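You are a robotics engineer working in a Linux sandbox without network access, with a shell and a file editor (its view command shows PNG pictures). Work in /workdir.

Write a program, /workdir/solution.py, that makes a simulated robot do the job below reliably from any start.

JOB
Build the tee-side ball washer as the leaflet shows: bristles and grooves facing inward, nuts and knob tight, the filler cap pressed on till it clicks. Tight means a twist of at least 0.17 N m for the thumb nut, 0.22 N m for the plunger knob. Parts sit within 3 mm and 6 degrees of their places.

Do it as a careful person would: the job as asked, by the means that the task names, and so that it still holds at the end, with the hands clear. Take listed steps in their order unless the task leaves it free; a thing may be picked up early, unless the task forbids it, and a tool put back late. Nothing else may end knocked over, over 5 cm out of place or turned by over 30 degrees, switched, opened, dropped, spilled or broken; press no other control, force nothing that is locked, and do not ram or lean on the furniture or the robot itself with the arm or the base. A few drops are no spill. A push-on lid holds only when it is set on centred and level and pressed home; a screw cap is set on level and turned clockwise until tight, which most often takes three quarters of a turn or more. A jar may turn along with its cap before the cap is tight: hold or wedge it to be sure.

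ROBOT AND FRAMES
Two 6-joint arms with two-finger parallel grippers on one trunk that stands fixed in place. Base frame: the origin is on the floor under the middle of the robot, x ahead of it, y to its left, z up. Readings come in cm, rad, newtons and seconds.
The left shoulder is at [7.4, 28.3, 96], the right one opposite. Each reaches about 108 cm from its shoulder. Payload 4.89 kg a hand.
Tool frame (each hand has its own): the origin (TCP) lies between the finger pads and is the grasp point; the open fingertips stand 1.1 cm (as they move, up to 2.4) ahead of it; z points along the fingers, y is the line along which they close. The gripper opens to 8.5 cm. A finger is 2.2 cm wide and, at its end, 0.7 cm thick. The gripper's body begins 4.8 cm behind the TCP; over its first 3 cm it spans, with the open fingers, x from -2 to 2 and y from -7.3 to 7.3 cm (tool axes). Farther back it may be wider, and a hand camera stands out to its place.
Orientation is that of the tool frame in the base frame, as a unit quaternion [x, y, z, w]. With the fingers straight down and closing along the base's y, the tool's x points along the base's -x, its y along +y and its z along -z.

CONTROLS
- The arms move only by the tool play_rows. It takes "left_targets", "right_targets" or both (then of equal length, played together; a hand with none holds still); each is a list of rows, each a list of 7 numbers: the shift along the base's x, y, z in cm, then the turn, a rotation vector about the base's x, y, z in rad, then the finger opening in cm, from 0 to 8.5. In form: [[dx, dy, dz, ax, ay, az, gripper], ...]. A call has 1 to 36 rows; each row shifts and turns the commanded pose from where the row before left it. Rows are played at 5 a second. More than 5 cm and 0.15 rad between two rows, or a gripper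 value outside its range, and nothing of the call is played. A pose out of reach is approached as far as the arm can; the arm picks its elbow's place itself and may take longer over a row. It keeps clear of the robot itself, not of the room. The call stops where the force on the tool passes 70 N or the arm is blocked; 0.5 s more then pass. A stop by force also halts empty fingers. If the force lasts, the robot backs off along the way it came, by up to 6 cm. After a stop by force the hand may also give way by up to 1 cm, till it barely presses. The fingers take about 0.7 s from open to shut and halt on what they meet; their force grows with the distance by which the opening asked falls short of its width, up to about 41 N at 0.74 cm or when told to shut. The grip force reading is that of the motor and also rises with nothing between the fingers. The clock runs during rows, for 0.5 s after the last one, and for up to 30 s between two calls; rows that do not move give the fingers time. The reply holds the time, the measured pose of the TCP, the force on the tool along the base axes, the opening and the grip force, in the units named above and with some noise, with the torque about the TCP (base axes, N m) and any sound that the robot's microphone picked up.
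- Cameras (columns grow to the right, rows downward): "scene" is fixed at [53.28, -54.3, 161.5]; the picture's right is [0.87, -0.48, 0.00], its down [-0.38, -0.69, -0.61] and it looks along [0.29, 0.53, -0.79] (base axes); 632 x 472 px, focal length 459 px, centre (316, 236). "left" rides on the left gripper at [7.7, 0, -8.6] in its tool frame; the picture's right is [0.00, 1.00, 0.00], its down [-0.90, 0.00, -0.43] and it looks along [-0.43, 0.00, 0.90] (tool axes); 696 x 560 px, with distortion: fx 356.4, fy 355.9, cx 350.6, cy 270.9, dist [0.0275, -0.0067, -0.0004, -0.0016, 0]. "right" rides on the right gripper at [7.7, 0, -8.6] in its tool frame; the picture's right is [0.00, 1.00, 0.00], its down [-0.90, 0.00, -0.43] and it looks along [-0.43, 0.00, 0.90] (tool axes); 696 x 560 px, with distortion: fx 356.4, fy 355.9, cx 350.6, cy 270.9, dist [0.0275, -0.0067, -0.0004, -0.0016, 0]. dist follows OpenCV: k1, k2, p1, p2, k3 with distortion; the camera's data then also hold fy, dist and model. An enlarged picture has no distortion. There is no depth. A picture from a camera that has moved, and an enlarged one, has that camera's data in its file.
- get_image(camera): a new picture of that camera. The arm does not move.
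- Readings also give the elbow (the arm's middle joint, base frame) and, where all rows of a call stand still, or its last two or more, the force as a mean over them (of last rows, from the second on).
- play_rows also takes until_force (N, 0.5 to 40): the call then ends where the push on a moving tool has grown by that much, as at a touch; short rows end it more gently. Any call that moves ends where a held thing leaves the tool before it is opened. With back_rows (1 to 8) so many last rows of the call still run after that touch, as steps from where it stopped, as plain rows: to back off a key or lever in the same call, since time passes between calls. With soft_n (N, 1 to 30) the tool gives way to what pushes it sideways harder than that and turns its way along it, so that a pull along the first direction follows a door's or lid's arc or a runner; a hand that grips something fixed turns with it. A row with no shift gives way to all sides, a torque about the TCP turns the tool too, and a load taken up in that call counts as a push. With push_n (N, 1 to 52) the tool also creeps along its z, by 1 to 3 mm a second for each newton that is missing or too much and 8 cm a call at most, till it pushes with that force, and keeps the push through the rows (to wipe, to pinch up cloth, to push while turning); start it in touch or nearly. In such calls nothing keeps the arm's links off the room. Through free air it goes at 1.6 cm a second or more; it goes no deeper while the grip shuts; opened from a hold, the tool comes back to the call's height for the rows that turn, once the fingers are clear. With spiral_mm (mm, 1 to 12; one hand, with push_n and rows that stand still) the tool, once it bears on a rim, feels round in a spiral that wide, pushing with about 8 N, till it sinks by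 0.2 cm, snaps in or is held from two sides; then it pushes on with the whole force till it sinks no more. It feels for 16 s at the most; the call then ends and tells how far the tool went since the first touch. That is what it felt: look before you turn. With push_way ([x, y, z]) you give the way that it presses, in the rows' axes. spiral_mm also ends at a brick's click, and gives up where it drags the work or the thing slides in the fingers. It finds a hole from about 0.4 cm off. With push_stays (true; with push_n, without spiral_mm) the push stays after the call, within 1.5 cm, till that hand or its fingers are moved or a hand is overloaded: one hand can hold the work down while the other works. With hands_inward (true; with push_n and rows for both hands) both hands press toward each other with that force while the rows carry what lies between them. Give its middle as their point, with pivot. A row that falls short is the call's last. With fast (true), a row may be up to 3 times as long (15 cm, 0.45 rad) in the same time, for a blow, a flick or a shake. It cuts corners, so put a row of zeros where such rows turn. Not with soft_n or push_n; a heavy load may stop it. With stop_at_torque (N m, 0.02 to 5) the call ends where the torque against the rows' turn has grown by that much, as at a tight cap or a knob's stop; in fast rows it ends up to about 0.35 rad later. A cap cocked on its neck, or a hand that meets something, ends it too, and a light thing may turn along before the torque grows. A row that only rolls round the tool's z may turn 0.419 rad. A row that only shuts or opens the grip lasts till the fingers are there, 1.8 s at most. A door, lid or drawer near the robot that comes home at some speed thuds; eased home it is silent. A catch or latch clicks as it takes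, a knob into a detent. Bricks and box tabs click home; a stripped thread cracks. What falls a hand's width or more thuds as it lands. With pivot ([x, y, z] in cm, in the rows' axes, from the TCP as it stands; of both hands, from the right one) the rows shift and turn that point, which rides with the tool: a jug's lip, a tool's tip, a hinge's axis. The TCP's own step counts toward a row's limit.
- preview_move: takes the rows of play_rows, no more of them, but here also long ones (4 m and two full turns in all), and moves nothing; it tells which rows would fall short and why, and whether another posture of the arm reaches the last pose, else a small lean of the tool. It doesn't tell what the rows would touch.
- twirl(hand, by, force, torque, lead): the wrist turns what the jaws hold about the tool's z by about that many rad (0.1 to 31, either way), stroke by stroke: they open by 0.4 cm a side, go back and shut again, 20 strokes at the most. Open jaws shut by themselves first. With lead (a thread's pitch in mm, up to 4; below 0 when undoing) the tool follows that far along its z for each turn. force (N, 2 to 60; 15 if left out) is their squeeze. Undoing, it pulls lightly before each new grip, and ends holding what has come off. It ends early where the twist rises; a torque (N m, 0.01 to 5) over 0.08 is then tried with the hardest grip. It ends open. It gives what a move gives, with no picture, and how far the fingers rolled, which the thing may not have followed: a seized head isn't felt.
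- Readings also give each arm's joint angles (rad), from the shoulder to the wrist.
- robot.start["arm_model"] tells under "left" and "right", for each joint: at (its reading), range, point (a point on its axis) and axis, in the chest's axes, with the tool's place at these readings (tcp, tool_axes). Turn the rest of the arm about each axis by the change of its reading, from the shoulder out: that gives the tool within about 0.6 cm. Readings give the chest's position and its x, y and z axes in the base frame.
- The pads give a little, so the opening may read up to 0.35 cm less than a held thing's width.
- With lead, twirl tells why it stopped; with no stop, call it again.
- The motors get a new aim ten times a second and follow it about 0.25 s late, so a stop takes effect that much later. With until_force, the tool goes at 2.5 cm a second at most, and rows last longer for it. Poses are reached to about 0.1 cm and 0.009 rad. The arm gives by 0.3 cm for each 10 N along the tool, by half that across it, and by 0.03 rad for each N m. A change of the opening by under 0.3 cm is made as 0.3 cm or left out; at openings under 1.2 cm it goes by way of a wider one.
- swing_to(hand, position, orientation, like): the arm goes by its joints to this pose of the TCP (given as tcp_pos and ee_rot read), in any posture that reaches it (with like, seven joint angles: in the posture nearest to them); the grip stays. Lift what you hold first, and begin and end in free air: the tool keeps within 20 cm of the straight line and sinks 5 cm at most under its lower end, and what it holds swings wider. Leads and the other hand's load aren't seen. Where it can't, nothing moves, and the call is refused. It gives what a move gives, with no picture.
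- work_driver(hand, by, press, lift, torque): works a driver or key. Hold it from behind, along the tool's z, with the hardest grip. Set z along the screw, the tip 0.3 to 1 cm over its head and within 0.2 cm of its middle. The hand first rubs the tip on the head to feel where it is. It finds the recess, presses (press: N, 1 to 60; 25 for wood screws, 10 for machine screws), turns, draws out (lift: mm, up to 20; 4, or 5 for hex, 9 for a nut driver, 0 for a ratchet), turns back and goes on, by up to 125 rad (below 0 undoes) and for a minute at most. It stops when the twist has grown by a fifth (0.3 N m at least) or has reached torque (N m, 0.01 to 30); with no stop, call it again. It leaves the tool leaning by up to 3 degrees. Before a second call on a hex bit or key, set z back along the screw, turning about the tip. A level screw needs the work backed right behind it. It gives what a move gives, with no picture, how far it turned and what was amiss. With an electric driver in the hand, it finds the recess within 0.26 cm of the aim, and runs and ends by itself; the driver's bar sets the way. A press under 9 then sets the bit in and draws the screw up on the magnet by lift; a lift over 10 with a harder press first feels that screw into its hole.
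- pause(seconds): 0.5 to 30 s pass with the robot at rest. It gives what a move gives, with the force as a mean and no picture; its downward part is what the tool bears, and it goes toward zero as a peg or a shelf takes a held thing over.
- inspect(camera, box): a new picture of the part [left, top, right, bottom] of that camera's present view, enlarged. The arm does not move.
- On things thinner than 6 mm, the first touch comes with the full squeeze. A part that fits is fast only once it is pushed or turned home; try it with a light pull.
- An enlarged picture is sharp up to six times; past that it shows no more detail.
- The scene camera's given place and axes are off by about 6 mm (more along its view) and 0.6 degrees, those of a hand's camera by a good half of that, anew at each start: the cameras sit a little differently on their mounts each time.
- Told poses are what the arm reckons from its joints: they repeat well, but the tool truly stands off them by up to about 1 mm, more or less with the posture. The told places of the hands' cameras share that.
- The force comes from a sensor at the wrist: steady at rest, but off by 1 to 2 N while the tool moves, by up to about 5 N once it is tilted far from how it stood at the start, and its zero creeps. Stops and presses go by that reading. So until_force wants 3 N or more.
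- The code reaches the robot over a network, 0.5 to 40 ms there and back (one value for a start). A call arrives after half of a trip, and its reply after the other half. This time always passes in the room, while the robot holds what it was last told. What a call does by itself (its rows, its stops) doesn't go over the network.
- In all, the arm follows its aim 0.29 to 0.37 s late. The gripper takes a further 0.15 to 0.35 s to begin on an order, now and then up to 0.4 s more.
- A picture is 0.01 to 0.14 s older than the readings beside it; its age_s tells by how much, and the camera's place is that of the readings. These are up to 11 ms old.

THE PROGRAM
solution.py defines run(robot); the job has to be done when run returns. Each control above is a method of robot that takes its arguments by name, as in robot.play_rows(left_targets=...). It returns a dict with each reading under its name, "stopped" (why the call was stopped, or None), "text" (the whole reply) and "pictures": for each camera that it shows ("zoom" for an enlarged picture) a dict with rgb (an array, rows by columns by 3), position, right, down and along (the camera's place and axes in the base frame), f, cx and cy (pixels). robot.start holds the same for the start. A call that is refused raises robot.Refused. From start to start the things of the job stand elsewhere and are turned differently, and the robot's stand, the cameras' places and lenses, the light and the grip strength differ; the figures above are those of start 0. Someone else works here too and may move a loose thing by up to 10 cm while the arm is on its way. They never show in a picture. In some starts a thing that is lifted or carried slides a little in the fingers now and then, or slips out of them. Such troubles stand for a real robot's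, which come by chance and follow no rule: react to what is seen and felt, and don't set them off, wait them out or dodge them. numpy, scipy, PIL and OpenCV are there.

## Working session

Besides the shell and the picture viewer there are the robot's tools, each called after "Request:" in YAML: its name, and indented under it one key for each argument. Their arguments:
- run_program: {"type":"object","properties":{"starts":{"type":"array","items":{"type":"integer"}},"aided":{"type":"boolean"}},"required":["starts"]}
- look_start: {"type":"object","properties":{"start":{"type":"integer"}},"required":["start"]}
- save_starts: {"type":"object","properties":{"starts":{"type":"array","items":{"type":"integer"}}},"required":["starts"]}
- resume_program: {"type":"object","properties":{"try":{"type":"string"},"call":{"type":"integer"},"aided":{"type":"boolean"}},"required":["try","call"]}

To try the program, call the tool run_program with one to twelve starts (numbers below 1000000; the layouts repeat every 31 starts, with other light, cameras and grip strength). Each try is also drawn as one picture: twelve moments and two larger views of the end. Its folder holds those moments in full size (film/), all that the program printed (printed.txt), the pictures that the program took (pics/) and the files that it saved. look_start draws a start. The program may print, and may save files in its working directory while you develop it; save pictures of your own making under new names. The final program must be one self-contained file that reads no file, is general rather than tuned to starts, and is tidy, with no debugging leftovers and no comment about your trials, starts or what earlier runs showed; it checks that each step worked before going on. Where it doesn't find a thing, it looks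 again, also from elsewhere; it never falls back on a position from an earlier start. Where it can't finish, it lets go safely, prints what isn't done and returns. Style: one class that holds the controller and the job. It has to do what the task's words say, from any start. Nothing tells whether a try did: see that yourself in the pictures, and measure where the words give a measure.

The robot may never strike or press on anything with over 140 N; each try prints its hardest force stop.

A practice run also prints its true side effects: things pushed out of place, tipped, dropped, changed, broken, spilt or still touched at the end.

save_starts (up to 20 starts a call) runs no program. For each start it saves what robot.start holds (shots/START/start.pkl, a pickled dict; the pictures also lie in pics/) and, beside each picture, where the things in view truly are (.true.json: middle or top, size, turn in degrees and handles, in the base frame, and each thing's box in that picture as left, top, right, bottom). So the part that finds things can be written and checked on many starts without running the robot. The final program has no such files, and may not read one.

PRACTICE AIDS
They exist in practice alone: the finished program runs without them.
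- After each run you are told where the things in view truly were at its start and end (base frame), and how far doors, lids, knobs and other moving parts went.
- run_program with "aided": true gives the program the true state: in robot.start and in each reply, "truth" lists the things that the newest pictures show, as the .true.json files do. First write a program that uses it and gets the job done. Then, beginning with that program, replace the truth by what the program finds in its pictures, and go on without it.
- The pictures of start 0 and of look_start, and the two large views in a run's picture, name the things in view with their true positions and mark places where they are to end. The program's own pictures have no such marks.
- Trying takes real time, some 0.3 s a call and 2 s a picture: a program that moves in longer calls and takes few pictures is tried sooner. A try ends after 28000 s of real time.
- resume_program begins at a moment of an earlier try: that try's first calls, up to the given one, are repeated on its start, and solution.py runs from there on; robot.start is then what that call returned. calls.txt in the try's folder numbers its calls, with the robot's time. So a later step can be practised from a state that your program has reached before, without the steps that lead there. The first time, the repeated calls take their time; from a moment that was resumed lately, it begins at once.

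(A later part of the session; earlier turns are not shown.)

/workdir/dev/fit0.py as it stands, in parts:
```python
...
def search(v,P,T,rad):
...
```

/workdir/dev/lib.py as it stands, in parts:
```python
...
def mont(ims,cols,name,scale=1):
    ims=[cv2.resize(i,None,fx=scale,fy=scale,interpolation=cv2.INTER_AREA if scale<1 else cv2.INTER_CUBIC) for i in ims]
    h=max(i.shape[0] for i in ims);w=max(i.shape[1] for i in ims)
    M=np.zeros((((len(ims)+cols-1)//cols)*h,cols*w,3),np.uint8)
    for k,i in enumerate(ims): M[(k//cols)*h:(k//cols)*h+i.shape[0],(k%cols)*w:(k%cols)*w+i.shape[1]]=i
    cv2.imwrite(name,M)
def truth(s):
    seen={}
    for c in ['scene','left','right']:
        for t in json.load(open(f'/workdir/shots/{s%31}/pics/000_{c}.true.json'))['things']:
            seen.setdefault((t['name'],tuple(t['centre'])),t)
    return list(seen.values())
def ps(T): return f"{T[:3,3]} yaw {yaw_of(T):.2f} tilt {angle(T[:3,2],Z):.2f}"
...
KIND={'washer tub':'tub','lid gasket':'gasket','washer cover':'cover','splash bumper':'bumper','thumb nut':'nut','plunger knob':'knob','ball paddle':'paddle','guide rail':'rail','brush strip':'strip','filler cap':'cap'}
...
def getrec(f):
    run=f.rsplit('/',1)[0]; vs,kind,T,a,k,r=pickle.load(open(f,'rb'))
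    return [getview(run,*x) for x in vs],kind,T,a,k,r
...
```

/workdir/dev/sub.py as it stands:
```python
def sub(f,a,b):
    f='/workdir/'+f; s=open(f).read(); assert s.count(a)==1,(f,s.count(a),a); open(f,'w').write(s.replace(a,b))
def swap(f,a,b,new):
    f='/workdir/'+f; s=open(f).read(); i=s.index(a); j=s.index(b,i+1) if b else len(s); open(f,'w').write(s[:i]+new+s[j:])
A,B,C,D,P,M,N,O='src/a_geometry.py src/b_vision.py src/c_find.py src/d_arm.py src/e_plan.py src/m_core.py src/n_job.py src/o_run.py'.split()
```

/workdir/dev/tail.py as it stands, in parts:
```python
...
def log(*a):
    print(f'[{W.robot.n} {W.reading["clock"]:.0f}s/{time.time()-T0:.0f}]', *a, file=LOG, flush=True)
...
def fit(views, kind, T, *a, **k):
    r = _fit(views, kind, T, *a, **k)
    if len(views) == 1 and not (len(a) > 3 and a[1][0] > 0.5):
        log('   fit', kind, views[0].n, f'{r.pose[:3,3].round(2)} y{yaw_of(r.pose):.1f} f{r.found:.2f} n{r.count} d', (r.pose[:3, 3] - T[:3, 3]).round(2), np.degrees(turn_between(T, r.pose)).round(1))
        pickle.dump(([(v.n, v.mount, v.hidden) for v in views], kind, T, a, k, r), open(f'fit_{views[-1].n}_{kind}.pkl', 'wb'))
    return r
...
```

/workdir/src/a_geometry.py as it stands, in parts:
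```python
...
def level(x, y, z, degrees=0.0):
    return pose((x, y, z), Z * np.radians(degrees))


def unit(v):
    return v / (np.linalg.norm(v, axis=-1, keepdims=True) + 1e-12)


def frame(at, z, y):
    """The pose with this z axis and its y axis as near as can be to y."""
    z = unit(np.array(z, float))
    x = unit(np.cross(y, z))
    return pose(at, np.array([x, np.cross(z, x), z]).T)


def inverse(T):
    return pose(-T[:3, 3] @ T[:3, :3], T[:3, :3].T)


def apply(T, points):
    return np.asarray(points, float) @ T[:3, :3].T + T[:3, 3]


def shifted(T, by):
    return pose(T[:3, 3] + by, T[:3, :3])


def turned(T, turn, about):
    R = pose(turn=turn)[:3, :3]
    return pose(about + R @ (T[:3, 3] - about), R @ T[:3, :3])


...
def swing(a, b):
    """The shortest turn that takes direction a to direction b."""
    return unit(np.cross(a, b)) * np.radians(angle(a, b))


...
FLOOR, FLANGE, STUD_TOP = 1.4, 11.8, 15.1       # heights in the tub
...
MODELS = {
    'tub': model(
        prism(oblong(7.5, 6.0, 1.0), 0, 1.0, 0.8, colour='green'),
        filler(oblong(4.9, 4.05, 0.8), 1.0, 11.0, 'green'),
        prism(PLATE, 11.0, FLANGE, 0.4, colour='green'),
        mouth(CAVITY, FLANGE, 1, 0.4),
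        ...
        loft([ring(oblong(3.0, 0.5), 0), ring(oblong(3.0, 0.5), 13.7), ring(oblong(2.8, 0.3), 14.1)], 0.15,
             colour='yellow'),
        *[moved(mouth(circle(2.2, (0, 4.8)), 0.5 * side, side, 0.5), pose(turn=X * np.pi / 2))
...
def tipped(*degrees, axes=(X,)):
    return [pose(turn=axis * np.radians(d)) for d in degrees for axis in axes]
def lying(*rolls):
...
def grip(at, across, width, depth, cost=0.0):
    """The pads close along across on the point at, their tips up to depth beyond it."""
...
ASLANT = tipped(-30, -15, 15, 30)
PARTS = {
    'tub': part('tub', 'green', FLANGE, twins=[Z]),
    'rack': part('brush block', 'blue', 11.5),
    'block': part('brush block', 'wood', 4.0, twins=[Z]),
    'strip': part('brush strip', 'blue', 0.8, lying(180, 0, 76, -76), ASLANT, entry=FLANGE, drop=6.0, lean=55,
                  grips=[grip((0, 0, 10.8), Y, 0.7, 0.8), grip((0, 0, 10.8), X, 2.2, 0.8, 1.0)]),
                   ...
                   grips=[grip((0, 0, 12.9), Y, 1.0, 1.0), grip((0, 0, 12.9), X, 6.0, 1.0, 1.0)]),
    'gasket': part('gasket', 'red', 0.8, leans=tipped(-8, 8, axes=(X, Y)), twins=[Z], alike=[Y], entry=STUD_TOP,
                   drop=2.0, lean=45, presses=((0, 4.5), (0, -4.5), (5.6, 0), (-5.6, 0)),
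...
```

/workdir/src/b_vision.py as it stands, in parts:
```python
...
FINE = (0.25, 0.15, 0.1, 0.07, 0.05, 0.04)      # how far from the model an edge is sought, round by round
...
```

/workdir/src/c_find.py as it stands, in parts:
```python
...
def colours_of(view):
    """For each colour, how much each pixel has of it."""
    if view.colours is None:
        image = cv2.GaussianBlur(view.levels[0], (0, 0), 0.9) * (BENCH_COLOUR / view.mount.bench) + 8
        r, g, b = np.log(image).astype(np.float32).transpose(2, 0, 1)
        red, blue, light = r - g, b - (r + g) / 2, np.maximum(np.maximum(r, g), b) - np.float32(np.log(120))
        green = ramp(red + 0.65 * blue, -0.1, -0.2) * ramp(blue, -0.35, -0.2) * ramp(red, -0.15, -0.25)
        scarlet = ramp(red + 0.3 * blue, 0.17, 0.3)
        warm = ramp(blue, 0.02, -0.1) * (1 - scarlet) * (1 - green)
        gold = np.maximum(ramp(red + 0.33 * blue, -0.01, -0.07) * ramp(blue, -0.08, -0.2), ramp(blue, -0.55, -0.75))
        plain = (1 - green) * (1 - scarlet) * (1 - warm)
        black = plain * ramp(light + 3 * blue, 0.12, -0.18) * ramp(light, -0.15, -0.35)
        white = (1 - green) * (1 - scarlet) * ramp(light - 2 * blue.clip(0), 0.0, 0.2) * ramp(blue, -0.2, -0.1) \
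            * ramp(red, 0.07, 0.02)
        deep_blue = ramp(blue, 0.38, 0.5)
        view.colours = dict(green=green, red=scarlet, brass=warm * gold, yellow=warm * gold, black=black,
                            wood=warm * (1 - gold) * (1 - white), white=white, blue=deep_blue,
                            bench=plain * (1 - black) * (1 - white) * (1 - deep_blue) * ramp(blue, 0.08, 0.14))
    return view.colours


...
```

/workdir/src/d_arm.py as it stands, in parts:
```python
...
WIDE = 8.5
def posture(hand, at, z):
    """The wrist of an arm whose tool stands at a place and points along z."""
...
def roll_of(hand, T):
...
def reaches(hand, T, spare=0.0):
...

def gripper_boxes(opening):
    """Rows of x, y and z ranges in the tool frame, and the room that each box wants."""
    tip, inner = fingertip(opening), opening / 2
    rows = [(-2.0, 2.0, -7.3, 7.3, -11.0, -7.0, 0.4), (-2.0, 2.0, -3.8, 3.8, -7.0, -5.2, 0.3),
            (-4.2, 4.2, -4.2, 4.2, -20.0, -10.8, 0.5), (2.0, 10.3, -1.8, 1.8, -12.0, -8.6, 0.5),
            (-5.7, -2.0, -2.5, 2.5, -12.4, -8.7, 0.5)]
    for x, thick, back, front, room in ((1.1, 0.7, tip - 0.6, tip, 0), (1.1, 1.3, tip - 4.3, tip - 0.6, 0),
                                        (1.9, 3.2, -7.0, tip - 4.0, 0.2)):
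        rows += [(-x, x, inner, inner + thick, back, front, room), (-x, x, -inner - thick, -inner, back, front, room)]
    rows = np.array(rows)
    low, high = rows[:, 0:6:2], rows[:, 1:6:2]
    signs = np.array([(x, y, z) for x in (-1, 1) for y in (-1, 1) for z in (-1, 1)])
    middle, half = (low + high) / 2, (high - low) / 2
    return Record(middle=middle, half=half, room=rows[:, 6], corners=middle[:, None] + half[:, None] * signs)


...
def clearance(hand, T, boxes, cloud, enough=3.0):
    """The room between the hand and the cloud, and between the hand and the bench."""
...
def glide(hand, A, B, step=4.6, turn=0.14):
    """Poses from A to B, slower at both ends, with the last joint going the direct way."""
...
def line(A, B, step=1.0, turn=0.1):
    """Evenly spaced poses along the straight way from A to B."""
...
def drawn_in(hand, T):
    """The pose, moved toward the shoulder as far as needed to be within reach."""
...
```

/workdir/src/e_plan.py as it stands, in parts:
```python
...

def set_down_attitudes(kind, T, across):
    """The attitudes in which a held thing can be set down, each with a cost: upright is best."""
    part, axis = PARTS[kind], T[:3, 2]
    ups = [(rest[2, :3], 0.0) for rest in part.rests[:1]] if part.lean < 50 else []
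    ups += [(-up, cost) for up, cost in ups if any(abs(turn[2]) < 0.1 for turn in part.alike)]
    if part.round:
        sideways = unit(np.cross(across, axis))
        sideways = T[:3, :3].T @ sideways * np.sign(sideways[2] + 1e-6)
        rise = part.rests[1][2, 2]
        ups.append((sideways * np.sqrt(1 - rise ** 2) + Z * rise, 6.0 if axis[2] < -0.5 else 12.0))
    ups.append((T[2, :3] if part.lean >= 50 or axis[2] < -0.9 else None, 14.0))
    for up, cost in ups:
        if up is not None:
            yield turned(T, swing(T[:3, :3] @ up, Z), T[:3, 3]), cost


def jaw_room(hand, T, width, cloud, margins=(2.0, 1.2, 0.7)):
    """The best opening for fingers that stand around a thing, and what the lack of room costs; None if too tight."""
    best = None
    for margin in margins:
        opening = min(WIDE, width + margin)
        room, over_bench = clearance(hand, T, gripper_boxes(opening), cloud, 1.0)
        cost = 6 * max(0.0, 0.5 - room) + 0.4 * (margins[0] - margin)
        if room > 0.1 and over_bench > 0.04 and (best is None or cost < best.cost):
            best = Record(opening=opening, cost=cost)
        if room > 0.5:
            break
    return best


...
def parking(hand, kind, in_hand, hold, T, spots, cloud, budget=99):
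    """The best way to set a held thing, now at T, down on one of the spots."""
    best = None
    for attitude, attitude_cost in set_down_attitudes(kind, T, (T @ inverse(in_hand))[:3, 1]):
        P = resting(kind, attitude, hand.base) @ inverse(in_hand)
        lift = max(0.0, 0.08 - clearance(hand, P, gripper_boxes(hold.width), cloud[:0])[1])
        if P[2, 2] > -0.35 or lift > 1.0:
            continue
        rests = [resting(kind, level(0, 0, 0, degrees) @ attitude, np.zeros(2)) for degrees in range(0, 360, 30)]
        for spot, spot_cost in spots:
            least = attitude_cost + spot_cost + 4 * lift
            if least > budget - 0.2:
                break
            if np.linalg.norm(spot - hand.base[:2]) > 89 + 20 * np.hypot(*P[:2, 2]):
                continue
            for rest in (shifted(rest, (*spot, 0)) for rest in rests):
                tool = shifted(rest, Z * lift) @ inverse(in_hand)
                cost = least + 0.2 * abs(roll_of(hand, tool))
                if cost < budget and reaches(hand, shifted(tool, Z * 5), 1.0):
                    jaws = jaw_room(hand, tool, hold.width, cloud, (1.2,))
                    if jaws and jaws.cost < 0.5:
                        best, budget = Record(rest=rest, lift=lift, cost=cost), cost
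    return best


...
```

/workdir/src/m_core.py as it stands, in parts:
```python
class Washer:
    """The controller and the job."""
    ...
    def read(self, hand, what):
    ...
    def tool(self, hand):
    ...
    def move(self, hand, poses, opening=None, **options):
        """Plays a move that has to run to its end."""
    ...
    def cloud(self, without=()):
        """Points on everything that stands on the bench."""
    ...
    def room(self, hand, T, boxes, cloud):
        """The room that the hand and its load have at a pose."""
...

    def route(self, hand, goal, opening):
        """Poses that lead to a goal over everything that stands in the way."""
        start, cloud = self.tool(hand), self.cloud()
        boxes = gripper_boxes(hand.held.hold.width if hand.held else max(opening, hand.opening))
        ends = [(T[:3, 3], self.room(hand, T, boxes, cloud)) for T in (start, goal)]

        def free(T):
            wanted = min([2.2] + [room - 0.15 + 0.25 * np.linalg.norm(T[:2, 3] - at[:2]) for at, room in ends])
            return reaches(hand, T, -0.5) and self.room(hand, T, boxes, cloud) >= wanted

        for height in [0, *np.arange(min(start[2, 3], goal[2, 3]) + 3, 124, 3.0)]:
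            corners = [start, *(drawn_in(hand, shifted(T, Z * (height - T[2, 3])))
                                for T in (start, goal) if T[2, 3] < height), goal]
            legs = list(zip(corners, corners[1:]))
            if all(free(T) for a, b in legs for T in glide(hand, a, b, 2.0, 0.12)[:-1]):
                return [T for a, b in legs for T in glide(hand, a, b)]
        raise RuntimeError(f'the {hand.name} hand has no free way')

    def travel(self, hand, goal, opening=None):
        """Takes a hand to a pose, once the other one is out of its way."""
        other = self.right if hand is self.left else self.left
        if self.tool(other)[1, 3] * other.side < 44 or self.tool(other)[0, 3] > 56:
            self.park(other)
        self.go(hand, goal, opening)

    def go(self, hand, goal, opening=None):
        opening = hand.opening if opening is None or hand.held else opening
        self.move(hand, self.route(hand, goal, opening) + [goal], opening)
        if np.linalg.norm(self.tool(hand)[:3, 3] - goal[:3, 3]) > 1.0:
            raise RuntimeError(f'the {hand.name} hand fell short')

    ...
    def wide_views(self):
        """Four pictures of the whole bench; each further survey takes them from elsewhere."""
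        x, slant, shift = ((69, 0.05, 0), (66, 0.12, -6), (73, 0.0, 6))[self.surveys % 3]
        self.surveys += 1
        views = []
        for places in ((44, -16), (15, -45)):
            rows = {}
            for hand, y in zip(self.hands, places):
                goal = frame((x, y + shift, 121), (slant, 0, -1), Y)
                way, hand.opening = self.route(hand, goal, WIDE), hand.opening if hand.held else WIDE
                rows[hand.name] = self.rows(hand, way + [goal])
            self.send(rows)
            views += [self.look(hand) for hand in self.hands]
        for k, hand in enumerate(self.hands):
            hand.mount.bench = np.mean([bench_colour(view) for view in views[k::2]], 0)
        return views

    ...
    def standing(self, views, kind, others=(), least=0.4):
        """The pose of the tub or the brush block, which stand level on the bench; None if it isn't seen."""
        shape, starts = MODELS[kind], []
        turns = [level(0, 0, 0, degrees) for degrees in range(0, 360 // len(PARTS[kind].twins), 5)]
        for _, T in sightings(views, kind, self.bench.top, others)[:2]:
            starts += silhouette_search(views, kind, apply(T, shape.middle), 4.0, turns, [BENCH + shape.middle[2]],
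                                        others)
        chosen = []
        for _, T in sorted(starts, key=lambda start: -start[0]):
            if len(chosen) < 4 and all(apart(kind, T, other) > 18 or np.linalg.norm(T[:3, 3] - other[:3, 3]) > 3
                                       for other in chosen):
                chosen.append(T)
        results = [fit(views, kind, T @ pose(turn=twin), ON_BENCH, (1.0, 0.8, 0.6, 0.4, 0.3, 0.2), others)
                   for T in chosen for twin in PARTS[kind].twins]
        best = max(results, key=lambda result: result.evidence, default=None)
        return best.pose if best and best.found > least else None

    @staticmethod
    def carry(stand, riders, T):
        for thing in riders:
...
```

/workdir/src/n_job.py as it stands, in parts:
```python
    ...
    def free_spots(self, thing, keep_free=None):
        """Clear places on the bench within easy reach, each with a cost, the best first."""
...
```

```bash
cd /workdir && python - <<'E'
exec(open('dev/lib.py').read())
for s in range(31):
    ts=truth(s); out=[]
    for t in ts:
        k=KIND.get(t['name'])
        if k=='tub': out.append(f"tub{t['centre'][:2]}")
        elif k=='paddle': out.append(f"pad{t['centre'][:2]}")
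        elif k in('nut','cap','knob','bumper','cover','gasket') and t['tilt']>8: out.append(f"{k}/{t['tilt']}{[round(x) for x in t['centre'][:2]]}")
    print(s,' '.join(out))
E
dev/L 021_start0 205 250 200
```

```text
0 tub[86.9, 20.0] pad[65.9, 34.8]
1 tub[71.4, 12.2] pad[79.4, 33.2]
2 tub[88.1, 13.6] pad[71.1, 31.2] nut/63[95, -30]
3 tub[73.6, 5.6] pad[76.8, 30.5]
4 tub[85.0, 19.5] pad[77.9, 37.9]
5 tub[86.6, 8.2] pad[85.6, 26.7] bumper/12[68, -39]
6 tub[76.7, -2.2] pad[75.1, 16.0] bumper/13[89, -54] nut/58[78, -48]
7 tub[73.7, 13.2] pad[76.6, 38.5] nut/60[93, -13]
8 tub[84.6, -8.2] pad[84.8, 11.5] bumper/15[91, -48]
9 tub[72.2, 19.3] pad[71.1, 35.6] knob/180[72, -35]
10 tub[76.1, 16.5] pad[69.4, 36.6] bumper/15[77, -29]
11 tub[83.0, 11.0] pad[74.3, 30.8]
12 tub[74.4, 4.7] pad[70.2, 29.3] nut/30[93, -25]
13 tub[90.6, 5.6] pad[76.1, 30.6]
14 tub[81.3, -1.5] pad[72.8, 14.6] bumper/13[84, -50]
15 tub[79.3, 18.4] pad[81.1, 39.2] nut/32[72, -29]
16 tub[79.0, 5.3] pad[72.4, 28.5]
17 tub[72.3, 9.7] pad[68.4, 35.8]
18 tub[81.1, 4.7] pad[76.9, 29.9] nut/29[86, -24]
19 tub[83.2, 8.4] pad[69.1, 29.2]
20 tub[67.9, 5.4] pad[68.3, 30.0] nut/90[66, -36]
21 tub[87.7, 19.4] pad[77.5, 34.6]
22 tub[86.7, 0.8] pad[71.2, 25.0]
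23 tub[89.8, 5.4] pad[77.2, 30.4]
24 tub[80.7, 5.2] pad[74.1, 27.6] bumper/37[83, -11]
25 tub[95.3, 13.3] pad[69.9, 30.8]
26 tub[85.7, 10.8] pad[76.9, 24.9] bumper/16[65, -23]
27 tub[90.8, 8.7] pad[73.1, 28.6]
28 tub[78.5, 16.3] pad[83.2, 36.2] nut/32[74, -29]
29 tub[71.3, -0.4] pad[88.1, 25.8]
30 tub[88.9, 6.8] pad[83.7, 28.9] nut/180[89, -40]
209 > rows l until_force=5 [71.81, 4.87, 102.88] F [-0.9, 0.4, 2.2] T [-0.09, -0.13, -0.02] op 0.74 gf 40.0 stopped in row 5 TOUCH 
214 > rows l until_force=5 [71.55, 4.88, 102.84] F [0.9, 0.5, 2.3] T [-0.11, 0.05, 0.0] op 0.74 gf 40.8 stopped in row 5 TOUCH 
219 > rows l until_force=5 [71.95, 4.75, 102.9] F [-2.0, 1.6, 3.1] T [0.02, 0.13, 0.03] op 0.74 gf 40.5 stopped in row 5 TOUCH 
224 > rows l until_force=5 [71.84, 4.94, 102.87] F [-0.4, 0.6, 4.1] T [-0.14, 0.06, -0.04] op 0.74 gf 40.9 stopped in row 5 TOUCH 
229 > rows l until_force=5 [71.83, 4.73, 102.87] F [-0.2, 0.8, 3.8] T [-0.12, -0.1, 0.01] op 0.74 gf 40.8 stopped in row 5 TOUCH 
234 > rows l until_force=5 [71.49, 4.78, 102.8] F [-0.5, 1.4, 3.3] T [0.02, 0.11, 0.01] op 0.74 gf 40.7 stopped in row 5 TOUCH 
239 > rows l until_force=5 [71.62, 5.02, 102.83] F [0.0, 0.4, 2.6] T [-0.17, -0.01, -0.02] op 0.74 gf 41.1 stopped in row 5 TOUCH 
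244 > rows l until_force=5 [71.92, 4.66, 102.88] F [-1.8, 1.4, 3.8] T [0.11, 0.09, 0.04] op 0.74 gf 40.9 stopped in row 4 TOUCH 
249 > rows l until_force=5 [71.89, 4.97, 102.87] F [-1.0, -0.5, 3.2] T [-0.02, 0.03, 0.01] op 0.74 gf 40.9 stopped in row 5 TOUCH 
```

View /workdir/start0/pics/000_scene.png

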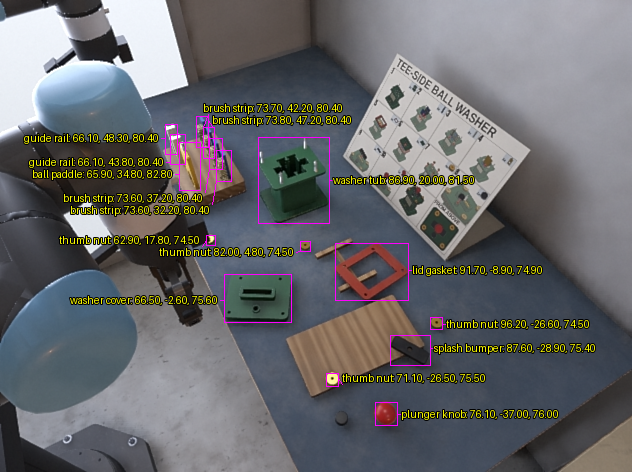

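```bash
cd /workdir && grep -n "STEP paddle" runs/021_start0/log.txt | head -1; dev/L 021_start0 186 206 170 | grep -v "fit paddle" | head -30; dev/L 021_start0 186 206 170 | grep "fit paddle" | awk 'NR<4'; dev/L 021_start0 305 335 220 | grep -v "fit paddle" | head -20; cat dev/loads.py
```

```text
134:[192 356s/338] STEP paddle
192 fit tub 192 [72.05 4.7 74.02] y166.6 f0.83 n225 d [0.05 0.01 0.02] [-0. 0.1 -0.1]
192 fit rail 192 [75.36 3.91 75.51] y-13.1 f0.98 n51 d [-0.04 0. 0.11] [-0. -0. 0.3]
192 fit rail 192 [75.36 3.97 75.4 ] y-13.1 f0.98 n48 d [-0.03 0.06 0. ] [-0. -0. 0.3]
192 gauge rail 0.11 TRUE-EST [-0.06 -0.07 -0. ] yaw -13.0 tilt 0 (est -13.1 0.0)
192 STEP paddle
192 picks paddle left tool [65.99 34.76 88.95] yaw 89.3 tilt 180.0 w 1.0 op 3.0 cost 0.3 then {'seat': '[72.07 4.7 75.4 ] yaw -13.4 tilt 0.0', 'height': 0.0, 'cost': 0.03
200 took paddle [65.88, 34.81, 94.0] F [0.3, 0.2, -1.1] T [-0.06, 0.08, 0.01] op 0.74 gf 40.6 
201 in_hand [ 0.088 0.036 14.983] [ 0.4 -0.2 -57.3] op 0.74
201 load TRUE-EST [ 0.03 -0.13 -1.67] yaw -91.0 tilt 0 (est -90.3 0.6)
203 in_hand [ 1.84 0.296 14.682] [ -8. -1.5 -56.7] op 0.74
203 load TRUE-EST [ 0.64 -0.18 -1.88] yaw -14.0 tilt 1 (est -13.6 8.7)
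204 fit tub 204 [71.97 4.68 73.98] y166.7 f0.88 n249 d [-0.1 -0.03 -0.02] [-0. 0.2 0.1]
194 fit paddle 194 [65.93 34.76 74.6 ] y-90.5 f1.00 n80 d [-0.06 0. 0. ] [ 0. -0.1 0.2]
201 fit paddle 201 [65.86 34.99 79.66] y-90.4 f0.74 n50 d [0.03 0.21 0. ] [ 1. -0.2 -0.1]
203 fit paddle 203 [71.84 4.8 90.51] y-13.9 f0.73 n55 d [-0.23 0.07 0.01] [ 0.5 1.6 -0. ]
309 > rows l until_force=5 [71.93, 4.97, 102.87] F [-1.0, 0.4, 3.0] T [-0.16, 0.02, -0.01] op 0.74 gf 41.0 stopped in row 5 TOUCH 
310 TROUBLE RuntimeError('the paddle does not go on') @ slip_on < put_on < fit_part
314 > rows l [67.61, 28.99, 116.81] F [0.5, 0.3, 0.2] T [-0.05, 0.08, 0.01] op 0.0 gf 32.7 heard: thud | stopped in row 8 (left hand): the held thing left the tool; the commanded pose is now the measured one
319 stock 3.6s [315, 316, 318, 319] tub [72. 4.7 81.6] 167/0; block [70. 39.7 76. ] -91/0; cover [90.9 46.5 75.6] -1/1; gasket [91.8 -8.8 74.8] 9/6; knob [ 76. -37. 76.] -1/2; bumper [ 87.6 -28.8 75.3] 118/3; cap [ 69. -
319 STEP paddle
320 TROUBLE RuntimeError('the paddle does not sit well in the hand') @ measure_load < line_up < put_on < fit_part
328 stock 3.8s [324, 325, 327, 328] tub [72. 4.7 81.6] 167/0; block [70. 39.7 76. ] -91/0; cover [91.1 46.6 75.5] -1/1; gasket [91.8 -8.8 74.9] 9/6; paddle [79.4 30.2 74.5] 132/90; knob [ 76. -37. 76.2] 0/1; bumper [ 87.
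328 STEP paddle
333 recognise paddle [331, 333] None 1.0s
import sys,re,glob
import numpy as np
allr={}
for d in sorted(sum([glob.glob(a) for a in sys.argv[1:]],[])):
    L=open(d+'/log.txt').read().split('\n'); gf=[]
    for i,l in enumerate(L):
        if ' took ' in l: gf.append(float(re.search(r'gf ([\d.]+)',l)[1]))
        m=re.search(r'load TRUE-EST \[(.*?)\] yaw (\S+) tilt (\S+) \(est (\S+) (\S+)\)',l)
        if m:
            e=np.array(m[1].split(),float); f=re.search(r'fit (\w+) (\d+) .* f([\d.]+) n(\d+)',L[i-2]) or re.search(r'fit (\w+) (\d+) .* f([\d.]+) n(\d+)',L[i-3])
            if not f: continue
            allr.setdefault(f[1],[]).append((*e,float(f[3])))
            if abs(e).max()>0.22 or float(f[3])<0.8 or abs(float(m[3])-float(m[5]))>2.5: print(d[5:],f[1],f[2],'f',f[3],'n',f[4],e,'tilt',m[3],m[5],re.search(r'op \S+',L[i-1])[0])
    print(d[5:],'gf',np.median(gf),min(gf))
for k,v in allr.items(): v=np.array(v); print(k,len(v),'rms',np.sqrt(np.median(v[:,:3]**2,0)).round(2),'found',np.percentile(v[:,3],[5,25,50]).round(2))
```

```bash
cd /workdir && ls runs/021_start0/pics | tail -3; python - <<'E'
import re,glob,numpy as np
for d in sorted(glob.glob('runs/02[01]*')+glob.glob('runs/01[6-9]*')):
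    try: L=open(d+'/log.txt').read().split('\n')
    except: continue
    out=[];cur=None
    for i,l in enumerate(L):
        m=re.match(r'\[(\d+) (\d+)s/\d+\]\s+(.*)',l)
        if not m: continue
        n,t,s=m.groups()
        if s.startswith('took'): cur=[s.split()[1],n,t]; out.append(cur)
        m=re.search(r'load TRUE-EST \[(.*?)\]',s)
        if m and cur:
            e=np.array(m[1].split(),float); ih=np.array(re.search(r'in_hand \[(.*?)\]',L[i-1])[1].split(),float)
            cur.append((round(ih[2],2),round(e[2],2)))
    for c in out:
        if len(c)>3 and (max(abs(x[1]) for x in c[3:])>0.17 or np.ptp([x[0]-x[1] for x in c[3:]])>0.15): print(d[5:],c)
E
```

```text
581_zoom.png
582_zoom.json
582_zoom.png
021_start0 ['rail', '163', '306', (np.float64(12.45), np.float64(0.01)), (np.float64(12.45), np.float64(-0.25))]
021_start0 ['paddle', '200', '371', (np.float64(14.98), np.float64(-1.67)), (np.float64(14.68), np.float64(-1.88))]
021_start2 ['strip', '91', '186', (np.float64(12.43), np.float64(0.0)), (np.float64(12.43), np.float64(-0.25))]
021_start2 ['strip', '109', '213', (np.float64(12.49), np.float64(0.02)), (np.float64(12.49), np.float64(-0.27))]
021_start2 ['nut', '424', '1200', (np.float64(2.68), np.float64(0.04)), (np.float64(3.08), np.float64(0.09))]
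021_start6 ['strip', '93', '172', (np.float64(12.49), np.float64(-0.01)), (np.float64(12.49), np.float64(-0.22))]
021_start6 ['gasket', '189', '337', (np.float64(2.51), np.float64(-0.3)), (np.float64(2.76), np.float64(-0.1))]
021_start8 ['strip', '146', '293', (np.float64(12.58), np.float64(-0.03)), (np.float64(12.6), np.float64(-0.2))]
021_start8 ['strip', '165', '323', (np.float64(12.43), np.float64(-0.05)), (np.float64(12.43), np.float64(-0.19))]
```

```bash
cd /workdir && n=$(grep -m1 "STEP knob" runs/021_start9/log.txt | tr -d '[' | cut -d' ' -f1); dev/L 021_start9 $n $((n+70)) 230 | grep -v "fit knob\|fit cover\|gauge\|fit bumper" | head -24
```

```text
464 fit paddle 464 [67.32 10.99 75.4 ] y-62.2 f0.93 n14 d [-0.06 0.06 0. ] [-0. -0. 0.]
464 STEP knob
468 recognise knob [466, 468] [ 71.81 -34.88 78.14] yaw -0.6 tilt 179.4 found 0.93 n 169 cr 0.93 ev 0.71 ov 0.91 0.3s
468 picks knob None 2.6s
468 picks knob right tool [ 71.26 -35.18 76.48] yaw -150.6 tilt 132.0 w 3.88 op 5.88 cost 10.9 then {'rest': '[76.17 -8.12 75.16] yaw -176.1 tilt 74.0', 'lift': 0.02, 'cost': 8.23} 11.2s
474 took knob [71.3, -35.18, 78.96] F [-0.5, -1.2, -3.4] T [0.32, -0.36, 0.1] op 3.89 gf 21.2 
475 in_hand [-1.597 -0.014 -0.669] [42.5 -0.1 38.4] op 3.89
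475 load TRUE-EST [-0.01 0.01 -0.04] yaw -150.0 tilt 180 (est -0.5 179.8)
483 recognise knob [481, 483] [75.2 -6.37 78.12] yaw -2.9 tilt 180.0 found 0.96 n 167 cr 0.98 ev 0.75 ov 0.92 0.3s
483 picks knob None 3.2s
483 picks knob right tool [74.58 -6.34 76.48] yaw 177.1 tilt 132.0 w 3.88 op 5.88 cost 9.2 then {'rest': '[76.1 -8.15 75.16] yaw 117.1 tilt 74.0', 'lift': 0.02, 'cost': 6.51} 11.9s
488 took knob [74.56, -6.38, 78.96] F [-0.6, -1.5, -2.2] T [0.15, -0.27, 0.2] op 3.89 gf 20.5 
489 in_hand [-1.594 0.021 -0.635] [42.7 -0.3 38.2] op 3.89
489 load TRUE-EST [ 0.05 0. -0.02] yaw -150.0 tilt 179 (est -3.2 179.4)
497 recognise knob [495, 497] [75.29 -6.34 78.14] yaw -1.1 tilt 180.0 found 0.99 n 169 cr 0.98 ev 0.80 ov 0.92 0.3s
497 picks knob None 3.4s
497 picks knob right tool [74.75 -6.64 76.48] yaw -151.1 tilt 132.0 w 3.88 op 5.88 cost 9.1 then {'rest': '[76.15 -8.13 75.16] yaw -176.6 tilt 74.0', 'lift': 0.02, 'cost': 6.52} 13.1s
504 took knob [74.86, -6.61, 79.01] F [-0.1, -1.0, -3.2] T [0.29, -0.29, 0.1] op 3.89 gf 21.2 
505 in_hand [-1.486 0.006 -0.767] [42.4 0.1 38.5] op 3.89
505 load TRUE-EST [ 0.07 -0.01 -0.08] yaw -120.0 tilt 180 (est -0.9 179.7)
513 recognise knob [511, 513] [75.27 -6.39 78.11] yaw 0.7 tilt 180.0 found 0.99 n 168 cr 1.00 ev 0.80 ov 0.92 0.3s
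513 picks knob None 3.4s
513 picks knob right tool [74.68 -6.56 76.48] yaw -164.3 tilt 132.0 w 3.88 op 5.88 cost 9.1 then {'rest': '[76.61 -7.78 75.16] yaw 179.9 tilt 74.0', 'lift': 0.02, 'cost': 6.46} 11.6s
519 took knob [74.67, -6.58, 79.0] F [0.1, -1.4, -3.0] T [0.26, -0.28, 0.16] op 3.74 gf 20.9 
```

```bash
cd /workdir && dev/L 021_start2 372 430 250 | grep -v "fit nut\|fit cover\|gauge\|fit bumper\|stock" | head -20; echo; dev/L 021_start7 395 440 250 | grep  "picks\|recogn" | head -9; cat > dev/v14.py <<'E'
exec(open('/workdir/dev/lib.py').read())
def load(f):
    W=Washer.__new__(Washer); d,r=pickle.load(open(f,'rb')); W.__dict__.update(d); W.reading=r; return W
if __name__=='__main__':
    W=load('runs/021_start2/state_387.pkl'); hand=W.right; thing=hand.held
    way=parking(hand, thing.kind, thing.in_hand, thing.hold, thing.pose, W.free_spots(thing), W.cloud())
    goal=shifted(way.rest, Z*(way.lift+2))@inverse(thing.in_hand); start=W.tool(hand)
    print(ps(start),roll_of(hand,start),ps(goal),roll_of(hand,goal),goal[:3,2],start[:3,2])
    boxes=gripper_boxes(2.28); cloud=W.cloud()
    for h in (0,85,100,115):
        corners = [start, *(drawn_in(hand, shifted(T, Z * (h - T[2, 3]))) for T in (start, goal) if T[2, 3] < h), goal]
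        print(h,[(int(posture(hand,T[:3,3],T[:3,2]).stretch),round(roll_of(hand,T),1),round(W.room(hand,T,boxes,cloud),1)) for a,b in zip(corners,corners[1:]) for T in glide(hand,a,b,8,.5)])
E
python dev/v14.py
```

```text
375 > twirl r by=15.0 force=15 torque=0.26 lead=1.0 [72.34, 6.73, 90.46] F [0.3, 0.4, -1.0] T [-0.09, 0.04, 0.0] op 3.45 gf 0.0 fingers rolled: 7.871 | strokes: 5 | stopped: the twist at the wrist rose to the torque asked for
377 STEP nut
381 recognise nut [379, 381] [ 94.35 -30.34 74.91] yaw 75.8 tilt 63.0 found 0.86 n 149 cr 1.00 ev 0.57 ov 0.66 0.8s
381 picks nut None 0.2s
381 picks nut right tool [ 94.9 -30.48 77.49] yaw -15.0 tilt 180.0 w 2.28 op 4.279 cost 9.5 then {'rest': '[ 68.8 -14.4 74. ] yaw 46.8 tilt 0.0', 'lift': 0.48, 'cost': 6.37} 1.1s
386 took nut [94.91, -30.46, 80.01] F [0.4, -0.3, -1.4] T [0.03, 0.06, -0.02] op 2.27 gf 29.6 
387 in_hand [-0.566 -0.003 2.604] [ 51.1 -0.2 -25.9] op 2.27
387 load TRUE-EST [-0.03 0.02 -0.05] yaw -127.0 tilt 62 (est 76.1 63.2)
387 TROUBLE RuntimeError('the right hand has no free way') @ route < go < travel < set_down < bring_near < fetch < put_on < fit_part
396 STEP nut
397 in_hand [-0.553 0.021 2.604] [ 51.1 -0.1 -25.9] op 2.27
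397 load TRUE-EST [ 0.04 0.05 -0.03] yaw 73.0 tilt 69 (est -89.3 69.8)
397 TROUBLE RuntimeError('the thumb nut cannot be put in as it is held') @ plan < line_up < put_on < fit_part
411 STEP nut
416 recognise nut [414, 416] [68.84 16.06 74.14] yaw 2.3 tilt 0.0 found 0.90 n 128 cr 0.95 ev 0.54 ov 0.74 0.5s
416 picks nut right tool [68.84 16.06 76.68] yaw -132.7 tilt 180.0 w 2.28 op 4.279 cost 1.2 then {'seat': '[80.12 -3.97 87.8 ] yaw -28.5 tilt 0.0', 'height': 0.0, 'cost': 1.17} 2.1s
424 took nut [68.92, 16.12, 79.2] F [0.1, 0.3, -1.0] T [-0.05, 0.02, -0.01] op 2.12 gf 30.1 
425 in_hand [0.068 0.027 2.682] [ 0.2 0. -57.3] op 2.12
425 load TRUE-EST [-0.06 0.03 0.04] yaw -154.0 tilt 0 (est 2.1 0.3)
427 in_hand [0.003 0.007 3.084] [ 1. 0.2 -57.3] op 2.12

399 recognise nut [397, 399] [ 92.65 -13.49 74.77] yaw 135.1 tilt 62.7 found 0.84 n 146 cr 0.65 ev 0.45 ov 0.79 0.8s
399 picks nut None 0.1s
399 picks nut right tool [ 92.66 -13.49 77.03] yaw -131.7 tilt 164.0 w 2.28 op 3.479 cost 15.0 then {'rest': '[ 89.07 -33.49 75.14] yaw 78.3 tilt 90.0', 'lift': 0.0, 'cost': 13.25} 0.5s
413 recognise nut [411, 413] [ 89.06 -33.51 75.12] yaw 79.0 tilt 90.0 found 0.87 n 141 cr 0.87 ev 0.55 ov 0.70 0.5s
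413 picks nut None 0.1s
413 picks nut right tool [ 89.69 -33.63 77.18] yaw 169.0 tilt 180.0 w 2.28 op 4.279 cost 12.1 then {'rest': '[ 89.07 -33.5 75.14] yaw 79.0 tilt 90.0', 'lift': 0.0, 'cost': 12.06} 0.2s
428 recognise nut [426, 428] [ 89.1 -33.5 75.1] yaw 79.1 tilt 90.0 found 0.89 n 141 cr 0.85 ev 0.57 ov 0.71 0.5s
428 picks nut None 0.1s
428 picks nut right tool [ 89.73 -33.62 77.18] yaw 169.1 tilt 180.0 w 2.28 op 4.279 cost 12.1 then {'rest': '[ 89.07 -33.5 75.14] yaw 79.1 tilt 90.0', 'lift': 0.0, 'cost': 12.06} 0.2s
[ 94.91 -30.46  80.01] yaw -14.70 tilt 179.66 -2.907376267889671 [ 67.315 -12.961  78.162] yaw -44.79 tilt 116.88 -2.0713434838615115 [ 0.639 -0.622 -0.452] [ 0.001  0.006 -1.   ]
0 [(74, -2.8, 1.2), (67, -2.7, 0.0), (61, -2.5, 0.3), (57, -2.3, 1.0), (54, -2.2, np.float64(0.4)), (54, -2.1, np.float64(1.0))]
85 [(79, -2.9, 3.0), (79, -2.9, 3.0), (75, -2.8, 3.0), (68, -2.7, 3.0), (61, -2.5, 3.0), (57, -2.3, 3.0), (54, -2.2, np.float64(0.2)), (53, -2.1, np.float64(0.6)), (53, -2.1, np.float64(0.6)), (54, -2.1, np.float64(1.0))]
100 [(78, -2.9, 3.0), (79, -2.9, 3.0), (79, -2.9, 3.0), (80, -2.9, 3.0), (75, -2.8, 3.0), (67, -2.6, 3.0), (60, -2.4, 3.0), (55, -2.2, 3.0), (54, -2.1, 3.0), (53, -2.1, 3.0), (53, -2.1, np.float64(1.6)), (53, -2.1, np.float64(0.6)), (54, -2.1, np.float64(1.0))]
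115 [(78, -2.9, 3.0), (77, -2.9, 3.0), (77, -2.9, 3.0), (77, -2.9, 3.0), (79, -2.9, 3.0), (80, -2.9, 3.0), (75, -2.8, 3.0), (67, -2.5, 3.0), (61, -2.2, 3.0), (59, -2.1, 3.0), (57, -2.1, 3.0), (55, -2.1, 3.0), (53, -2.1, 3.0), (53, -2.1, np.float64(1.7)), (53, -2.1, np.float64(0.6)), (54, -2.1, np.float64(1.0))]
```

```bash
cd /workdir && cp -r src dev/src_021 && cat > dev/e1.py <<'E'
exec(open('/workdir/dev/sub.py').read())
import re
# one colour for brass and yellow
for f in (A,C):
    s=open('/workdir/'+f).read()
    s=s.replace("brass=warm * gold, yellow=warm * gold, black","gold=warm * gold, black").replace("'brass'","'gold'").replace("'yellow'","'gold'")
    open('/workdir/'+f,'w').write(s)
swap(A,"    'strip': part(","    'gasket': part(","""    'strip': part('brush strip', 'blue', 0.8, lying(180, 0, 76, -76) + tipped(0), ASLANT, entry=FLANGE, drop=6.0,
                  lean=55, grips=[grip((0, 0, 10.7), Y, 0.7, 0.9), grip((0, 0, 10.2), X, 2.2, 0.8, 1.0),
                                  grip((0, 0, 6.5), X, 2.2, 0.8, 3.0), grip((0, 0, 2.0), X, 2.2, 0.8, 6.0),
                                  grip((0, -0.75, 6.5), Y, 2.2, 0.8, 6.0)]),
    'rail': part('guide rail', 'white', 1.4, lying(0, 90) + tipped(0), ASLANT, [Z], [X], entry=FLANGE, drop=6.0,
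                 lean=55, grips=[grip((0, 0, z), across, width, 0.8, cost)
                                 for z, cost in ((9.2, 0), (2.4, 0), (10.8, 2.5), (0.8, 2.5), (5.8, 4))
                                 for across, width in ((X, 1.6), (Y, 2.2))]),
    'paddle': part('paddle', 'gold', 0.8, lying(0, 90) + tipped(0), ASLANT, [Y], [Z], entry=FLOOR + 11.6, drop=4.0,
                   lean=55, grips=[grip((0, 0, z), across, width, 1.0, cost + (width > 1))
                                   for z, cost in ((11.5, 0), (12.9, 1.5), (8.2, 4), (1.3, 6))
                                   for across, width in ((Y, 1.0), (X, 6.0))]),
""")
swap(D,"def gripper_boxes","    rows = np.array(rows)",'''def gripper_boxes(*openings):
    """Boxes in the tool frame that hold the hand at and between these openings, and the room that each wants."""
    tip, inner, outer = max(map(fingertip, openings)), min(openings) / 2, max(openings) / 2
    rows = [(-2.0, 2.0, -7.3, 7.3, -11.0, -7.0, 0.4), (-2.0, 2.0, -3.8, 3.8, -7.0, -5.2, 0.3),
            (-4.2, 4.2, -4.2, 4.2, -20.0, -10.8, 0.5), (2.0, 10.3, -1.8, 1.8, -12.0, -8.6, 0.5),
            (-5.7, -2.0, -2.5, 2.5, -12.4, -8.7, 0.5)]
    for x, thick, back, front, room in ((1.1, 0.7, tip - 0.6, tip, 0), (1.1, 1.3, tip - 4.3, tip - 0.6, 0),
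                                        (1.9, 3.2, -7.0, tip - 4.0, 0.2)):
        rows += [(-x, x, inner, outer + thick, back, front, room), (-x, x, -outer - thick, -inner, back, front, room)]
''')
swap(P,"def set_down_attitudes","def jaw_room",'''def set_down_attitudes(kind, T, across):
    """The attitudes in which a held thing can be set down, each with a cost: upright is best."""
    part, axis = PARTS[kind], T[:3, 2]
    ups = [(Z, 0.0)] + [(-Z, 0.0 if any(abs(turn[2]) < 0.1 for turn in part.alike) else 14.0)]
    if part.round:
        sideways, rise = T[:3, :3].T @ unit(np.cross(across, axis)), part.rests[1][2, 2]
        ups += [(side * sideways * np.sqrt(1 - rise ** 2) + Z * rise, 6.0 if axis[2] < -0.5 else 12.0)
                for side in (1, -1)]
    elif part.lean > 50:
        ups = [(up, cost + 3.0) for up, cost in ups if not cost] + [(Y, 12.0), (-Y, 12.0)]
    for up, cost in ups:
        yield turned(T, swing(T[:3, :3] @ up, Z), T[:3, 3]), cost


def handy(hand, kind, rest, cloud):
    """Whether a thing that is to lie on its side could be taken again, aslant from its top end."""
    if abs(rest[2, 2]) > 0.5:
        return True
    top = unit(rest[:3, 2] * (1, 1, 0))
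    G = frame(apply(rest, PARTS[kind].grips[0].at) + 2 * (top + Z), -Z - 1.15 * top, np.cross(Z, top))
    return any(reaches(hand, T, 4.0) and min(clearance(hand, T, gripper_boxes(4.5), cloud)) > 0.8
               for T in (G, G @ level(0, 0, 0, 180)))


''')
swap(P,"        for spot, spot_cost in spots:","    return best\n\n\ndef footprint",'''        for spot, spot_cost in spots:
            far = np.linalg.norm(spot - hand.base[:2])
            least = attitude_cost + spot_cost + 4 * lift + 0.15 * max(0.0, far - 72) * (attitude_cost > 0)
            if least > budget - 0.2 or far > 89 + 20 * np.hypot(*P[:2, 2]):
                continue
            for rest in (shifted(rest, (*spot, 0)) for rest in rests):
                tool = shifted(rest, Z * lift) @ inverse(in_hand)
                cost = least + 0.2 * abs(roll_of(hand, tool))
                if cost < budget - 0.05 and reaches(hand, shifted(tool, Z * 5), 1.0) and handy(hand, kind, rest, cloud):
                    rooms = (jaw_room(hand, shifted(tool, Z * h), hold.width, cloud, (1.2,)) for h in (0, 5, 10))
                    if all(jaws and jaws.cost < 0.5 for jaws in rooms):
                        best, budget = Record(rest=rest, lift=lift, cost=cost), cost
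''')
swap(M,"    def route(","    def travel(",'''    def route(self, hand, goal, opening):
        """Poses that lead to a goal over everything that stands in the way."""
        start, cloud = self.tool(hand), self.cloud()
        boxes = gripper_boxes(hand.held.hold.width) if hand.held else gripper_boxes(opening, hand.opening)
        ends = [(T[:3, 3], self.room(hand, T, boxes, cloud)) for T in (start, goal)]

        def free(T, ample):
            wanted = min([ample] + [room - 0.15 + 0.25 * np.linalg.norm(T[:2, 3] - at[:2]) for at, room in ends])
            return reaches(hand, T, -0.5) and self.room(hand, T, boxes, cloud) >= wanted

        for ample in (2.2, 1.0, 0.3):
            for height in [0, *np.arange(min(start[2, 3], goal[2, 3]) + 3, 124, 3.0)]:
                corners = [start, *(drawn_in(hand, shifted(T, Z * (height - T[2, 3])))
                                    for T in (start, goal) if T[2, 3] < height), goal]
                legs = list(zip(corners, corners[1:]))
                if all(free(T, ample) for a, b in legs for T in glide(hand, a, b, 2.0, 0.12)[:-1]):
                    return [T for a, b in legs for T in glide(hand, a, b)]
        raise RuntimeError(f'the {hand.name} hand has no free way')

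    def free_fingers(self, hand, opening):
        """Raises a hand till its fingers have room to go to an opening."""
        T, boxes, cloud = self.tool(hand), gripper_boxes(hand.opening, opening), self.cloud()
        if abs(opening - hand.opening) > 0.2:
            rise = next((r for r in range(12) if clearance(hand, shifted(T, Z * r), boxes, cloud)[0] > 0.7), 0)
            if rise:
                self.move(hand, line(T, shifted(T, Z * rise), 1.5))

''')
sub(M,"""hand.held else opening
        self.move(hand, self.route""","""hand.held else opening
        self.free_fingers(hand, opening)
        self.move(hand, self.route""")
sub(M,"""                way, hand.opening = self.route(hand, goal, WIDE), hand.opening if hand.held else WIDE
""","""                opening = hand.opening if hand.held else WIDE
                self.free_fingers(hand, opening)
                way, hand.opening = self.route(hand, goal, opening), opening
""")
E
python dev/e1.py && python - <<'E'
exec(open('/workdir/dev/lib.py').read())
V,kind,T,a,k,r=getrec('runs/021_start0/rec_333_paddle.pkl')
V2,kind2,T2,a2,k2,r2=getrec('runs/021_start0/fit_201_paddle.pkl')
import glob
f=sorted(glob.glob('runs/021_start2/fit_*_strip.pkl'))[1]
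V3,*_=getrec(f)
mont([v.levels[0].astype(np.uint8)[:,:,::-1] for v in V+V2+V3],4,'pics/m.png',0.55)
E
```

```text
(no output)
```

View /workdir/pics/m.png

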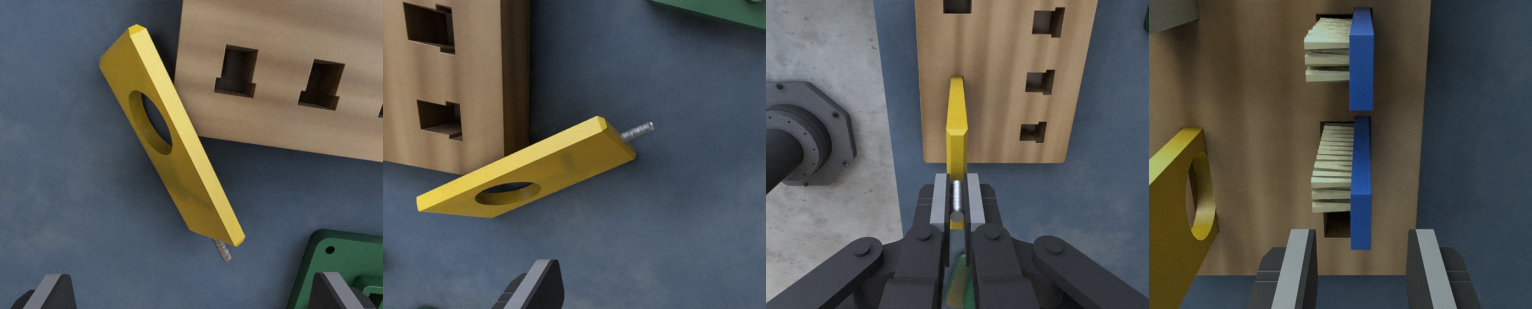

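```bash
cd /workdir && cat > dev/v15.py <<'E'
exec(open('/workdir/dev/lib.py').read())
import re
def cases(pat):
    for d in sorted(glob.glob(pat)):
        L=open(d+'/log.txt').read().split('\n'); taken=None
        for i,l in enumerate(L):
            if ' took ' in l: taken=None
            m=re.match(r'\[(\d+) .*load TRUE-EST \[(.*?)\] yaw (\S+) tilt (\S+)',l)
            if not m: continue
            n=int(m[1]); fs_=glob.glob(f'{d}/fit_{n}_*.pkl')
            if not fs_ or n>500: continue
            V,kind,T,a,k,r=getrec(fs_[0]); tool=V[0].hidden[0][1]; pivot=a[4]
            if a[0][0]>0.3: T=turned(shifted(T,-tool[:3,:3]@(0.6,0,0.6)),-tool[:3,1]*0.15,pivot)
            ih=np.array(re.search(r'in_hand \[(.*?)\] +\[(.*?)\]',L[i-1]).groups()); o=np.array(ih[0].split(),float); z=unit(np.array(ih[1].split(),float))
            true=apply(tool,o+z*MODELS[kind].middle[2])+np.array(m[2].split(),float)
            yield f'{d[5:]} {n}',V[0],kind,T,tool,pivot,a[2],true
def in_grip(view,kind,start,tool,pivot,others):
    shape=MODELS[kind]
    def attempt(guess,spread,reaches): return fit([view],kind,guess,spread,reaches,others,tool[:3,:3],pivot)
    first=attempt(start,(0.15,0.1,0.01,0.005,0.004*shape.radius,0.015),FINE)
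    tries=[]
    for slide in np.arange(0,min(3.1,0.5+0.5*shape.radius),0.3):
        for tip in (0,-0.2,0.2):
            guess=shifted(turned(start,tool[:3,1]*tip,pivot),-Z*slide)
            tries.append(attempt(guess,(0.2,0.1,0.15,0.005,0.1 if tip or shape.radius<5 else 0.03,0.015),((0.6,0.4) if tip else ())+FINE)); tries[-1].slide=slide; tries[-1].tip=tip
    return first,tries
if __name__=='__main__':
    out=[]
    for name,view,kind,T,tool,pivot,others,true in cases(sys.argv[1]):
        t=time.time(); rows=[]
        for fake in (0,0.5*min(3,0.35*MODELS[kind].radius+0.3)):
            first,tries=in_grip(view,kind,shifted(T,Z*fake),tool,pivot+Z*fake,others)
            f=lambda r:(r.found,r.evidence,r.count,r.gap,*(apply(r.pose,MODELS[kind].middle)-true),getattr(r,'slide',0),getattr(r,'tip',0))
            rows.append(np.array([f(first)]+[f(r) for r in tries]))
        out.append((name,kind,rows,time.time()-t))
    pickle.dump(out,open(sys.argv[2],'wb')); print(len(out),np.mean([o[3] for o in out]))
E
(python dev/v15.py 'runs/021_start[0-4]' /tmp/l1.pkl & python dev/v15.py 'runs/021_start[5-9]' /tmp/l2.pkl; wait)
```

```text
139 0.8623535152819517
143 0.8535259670310921
```

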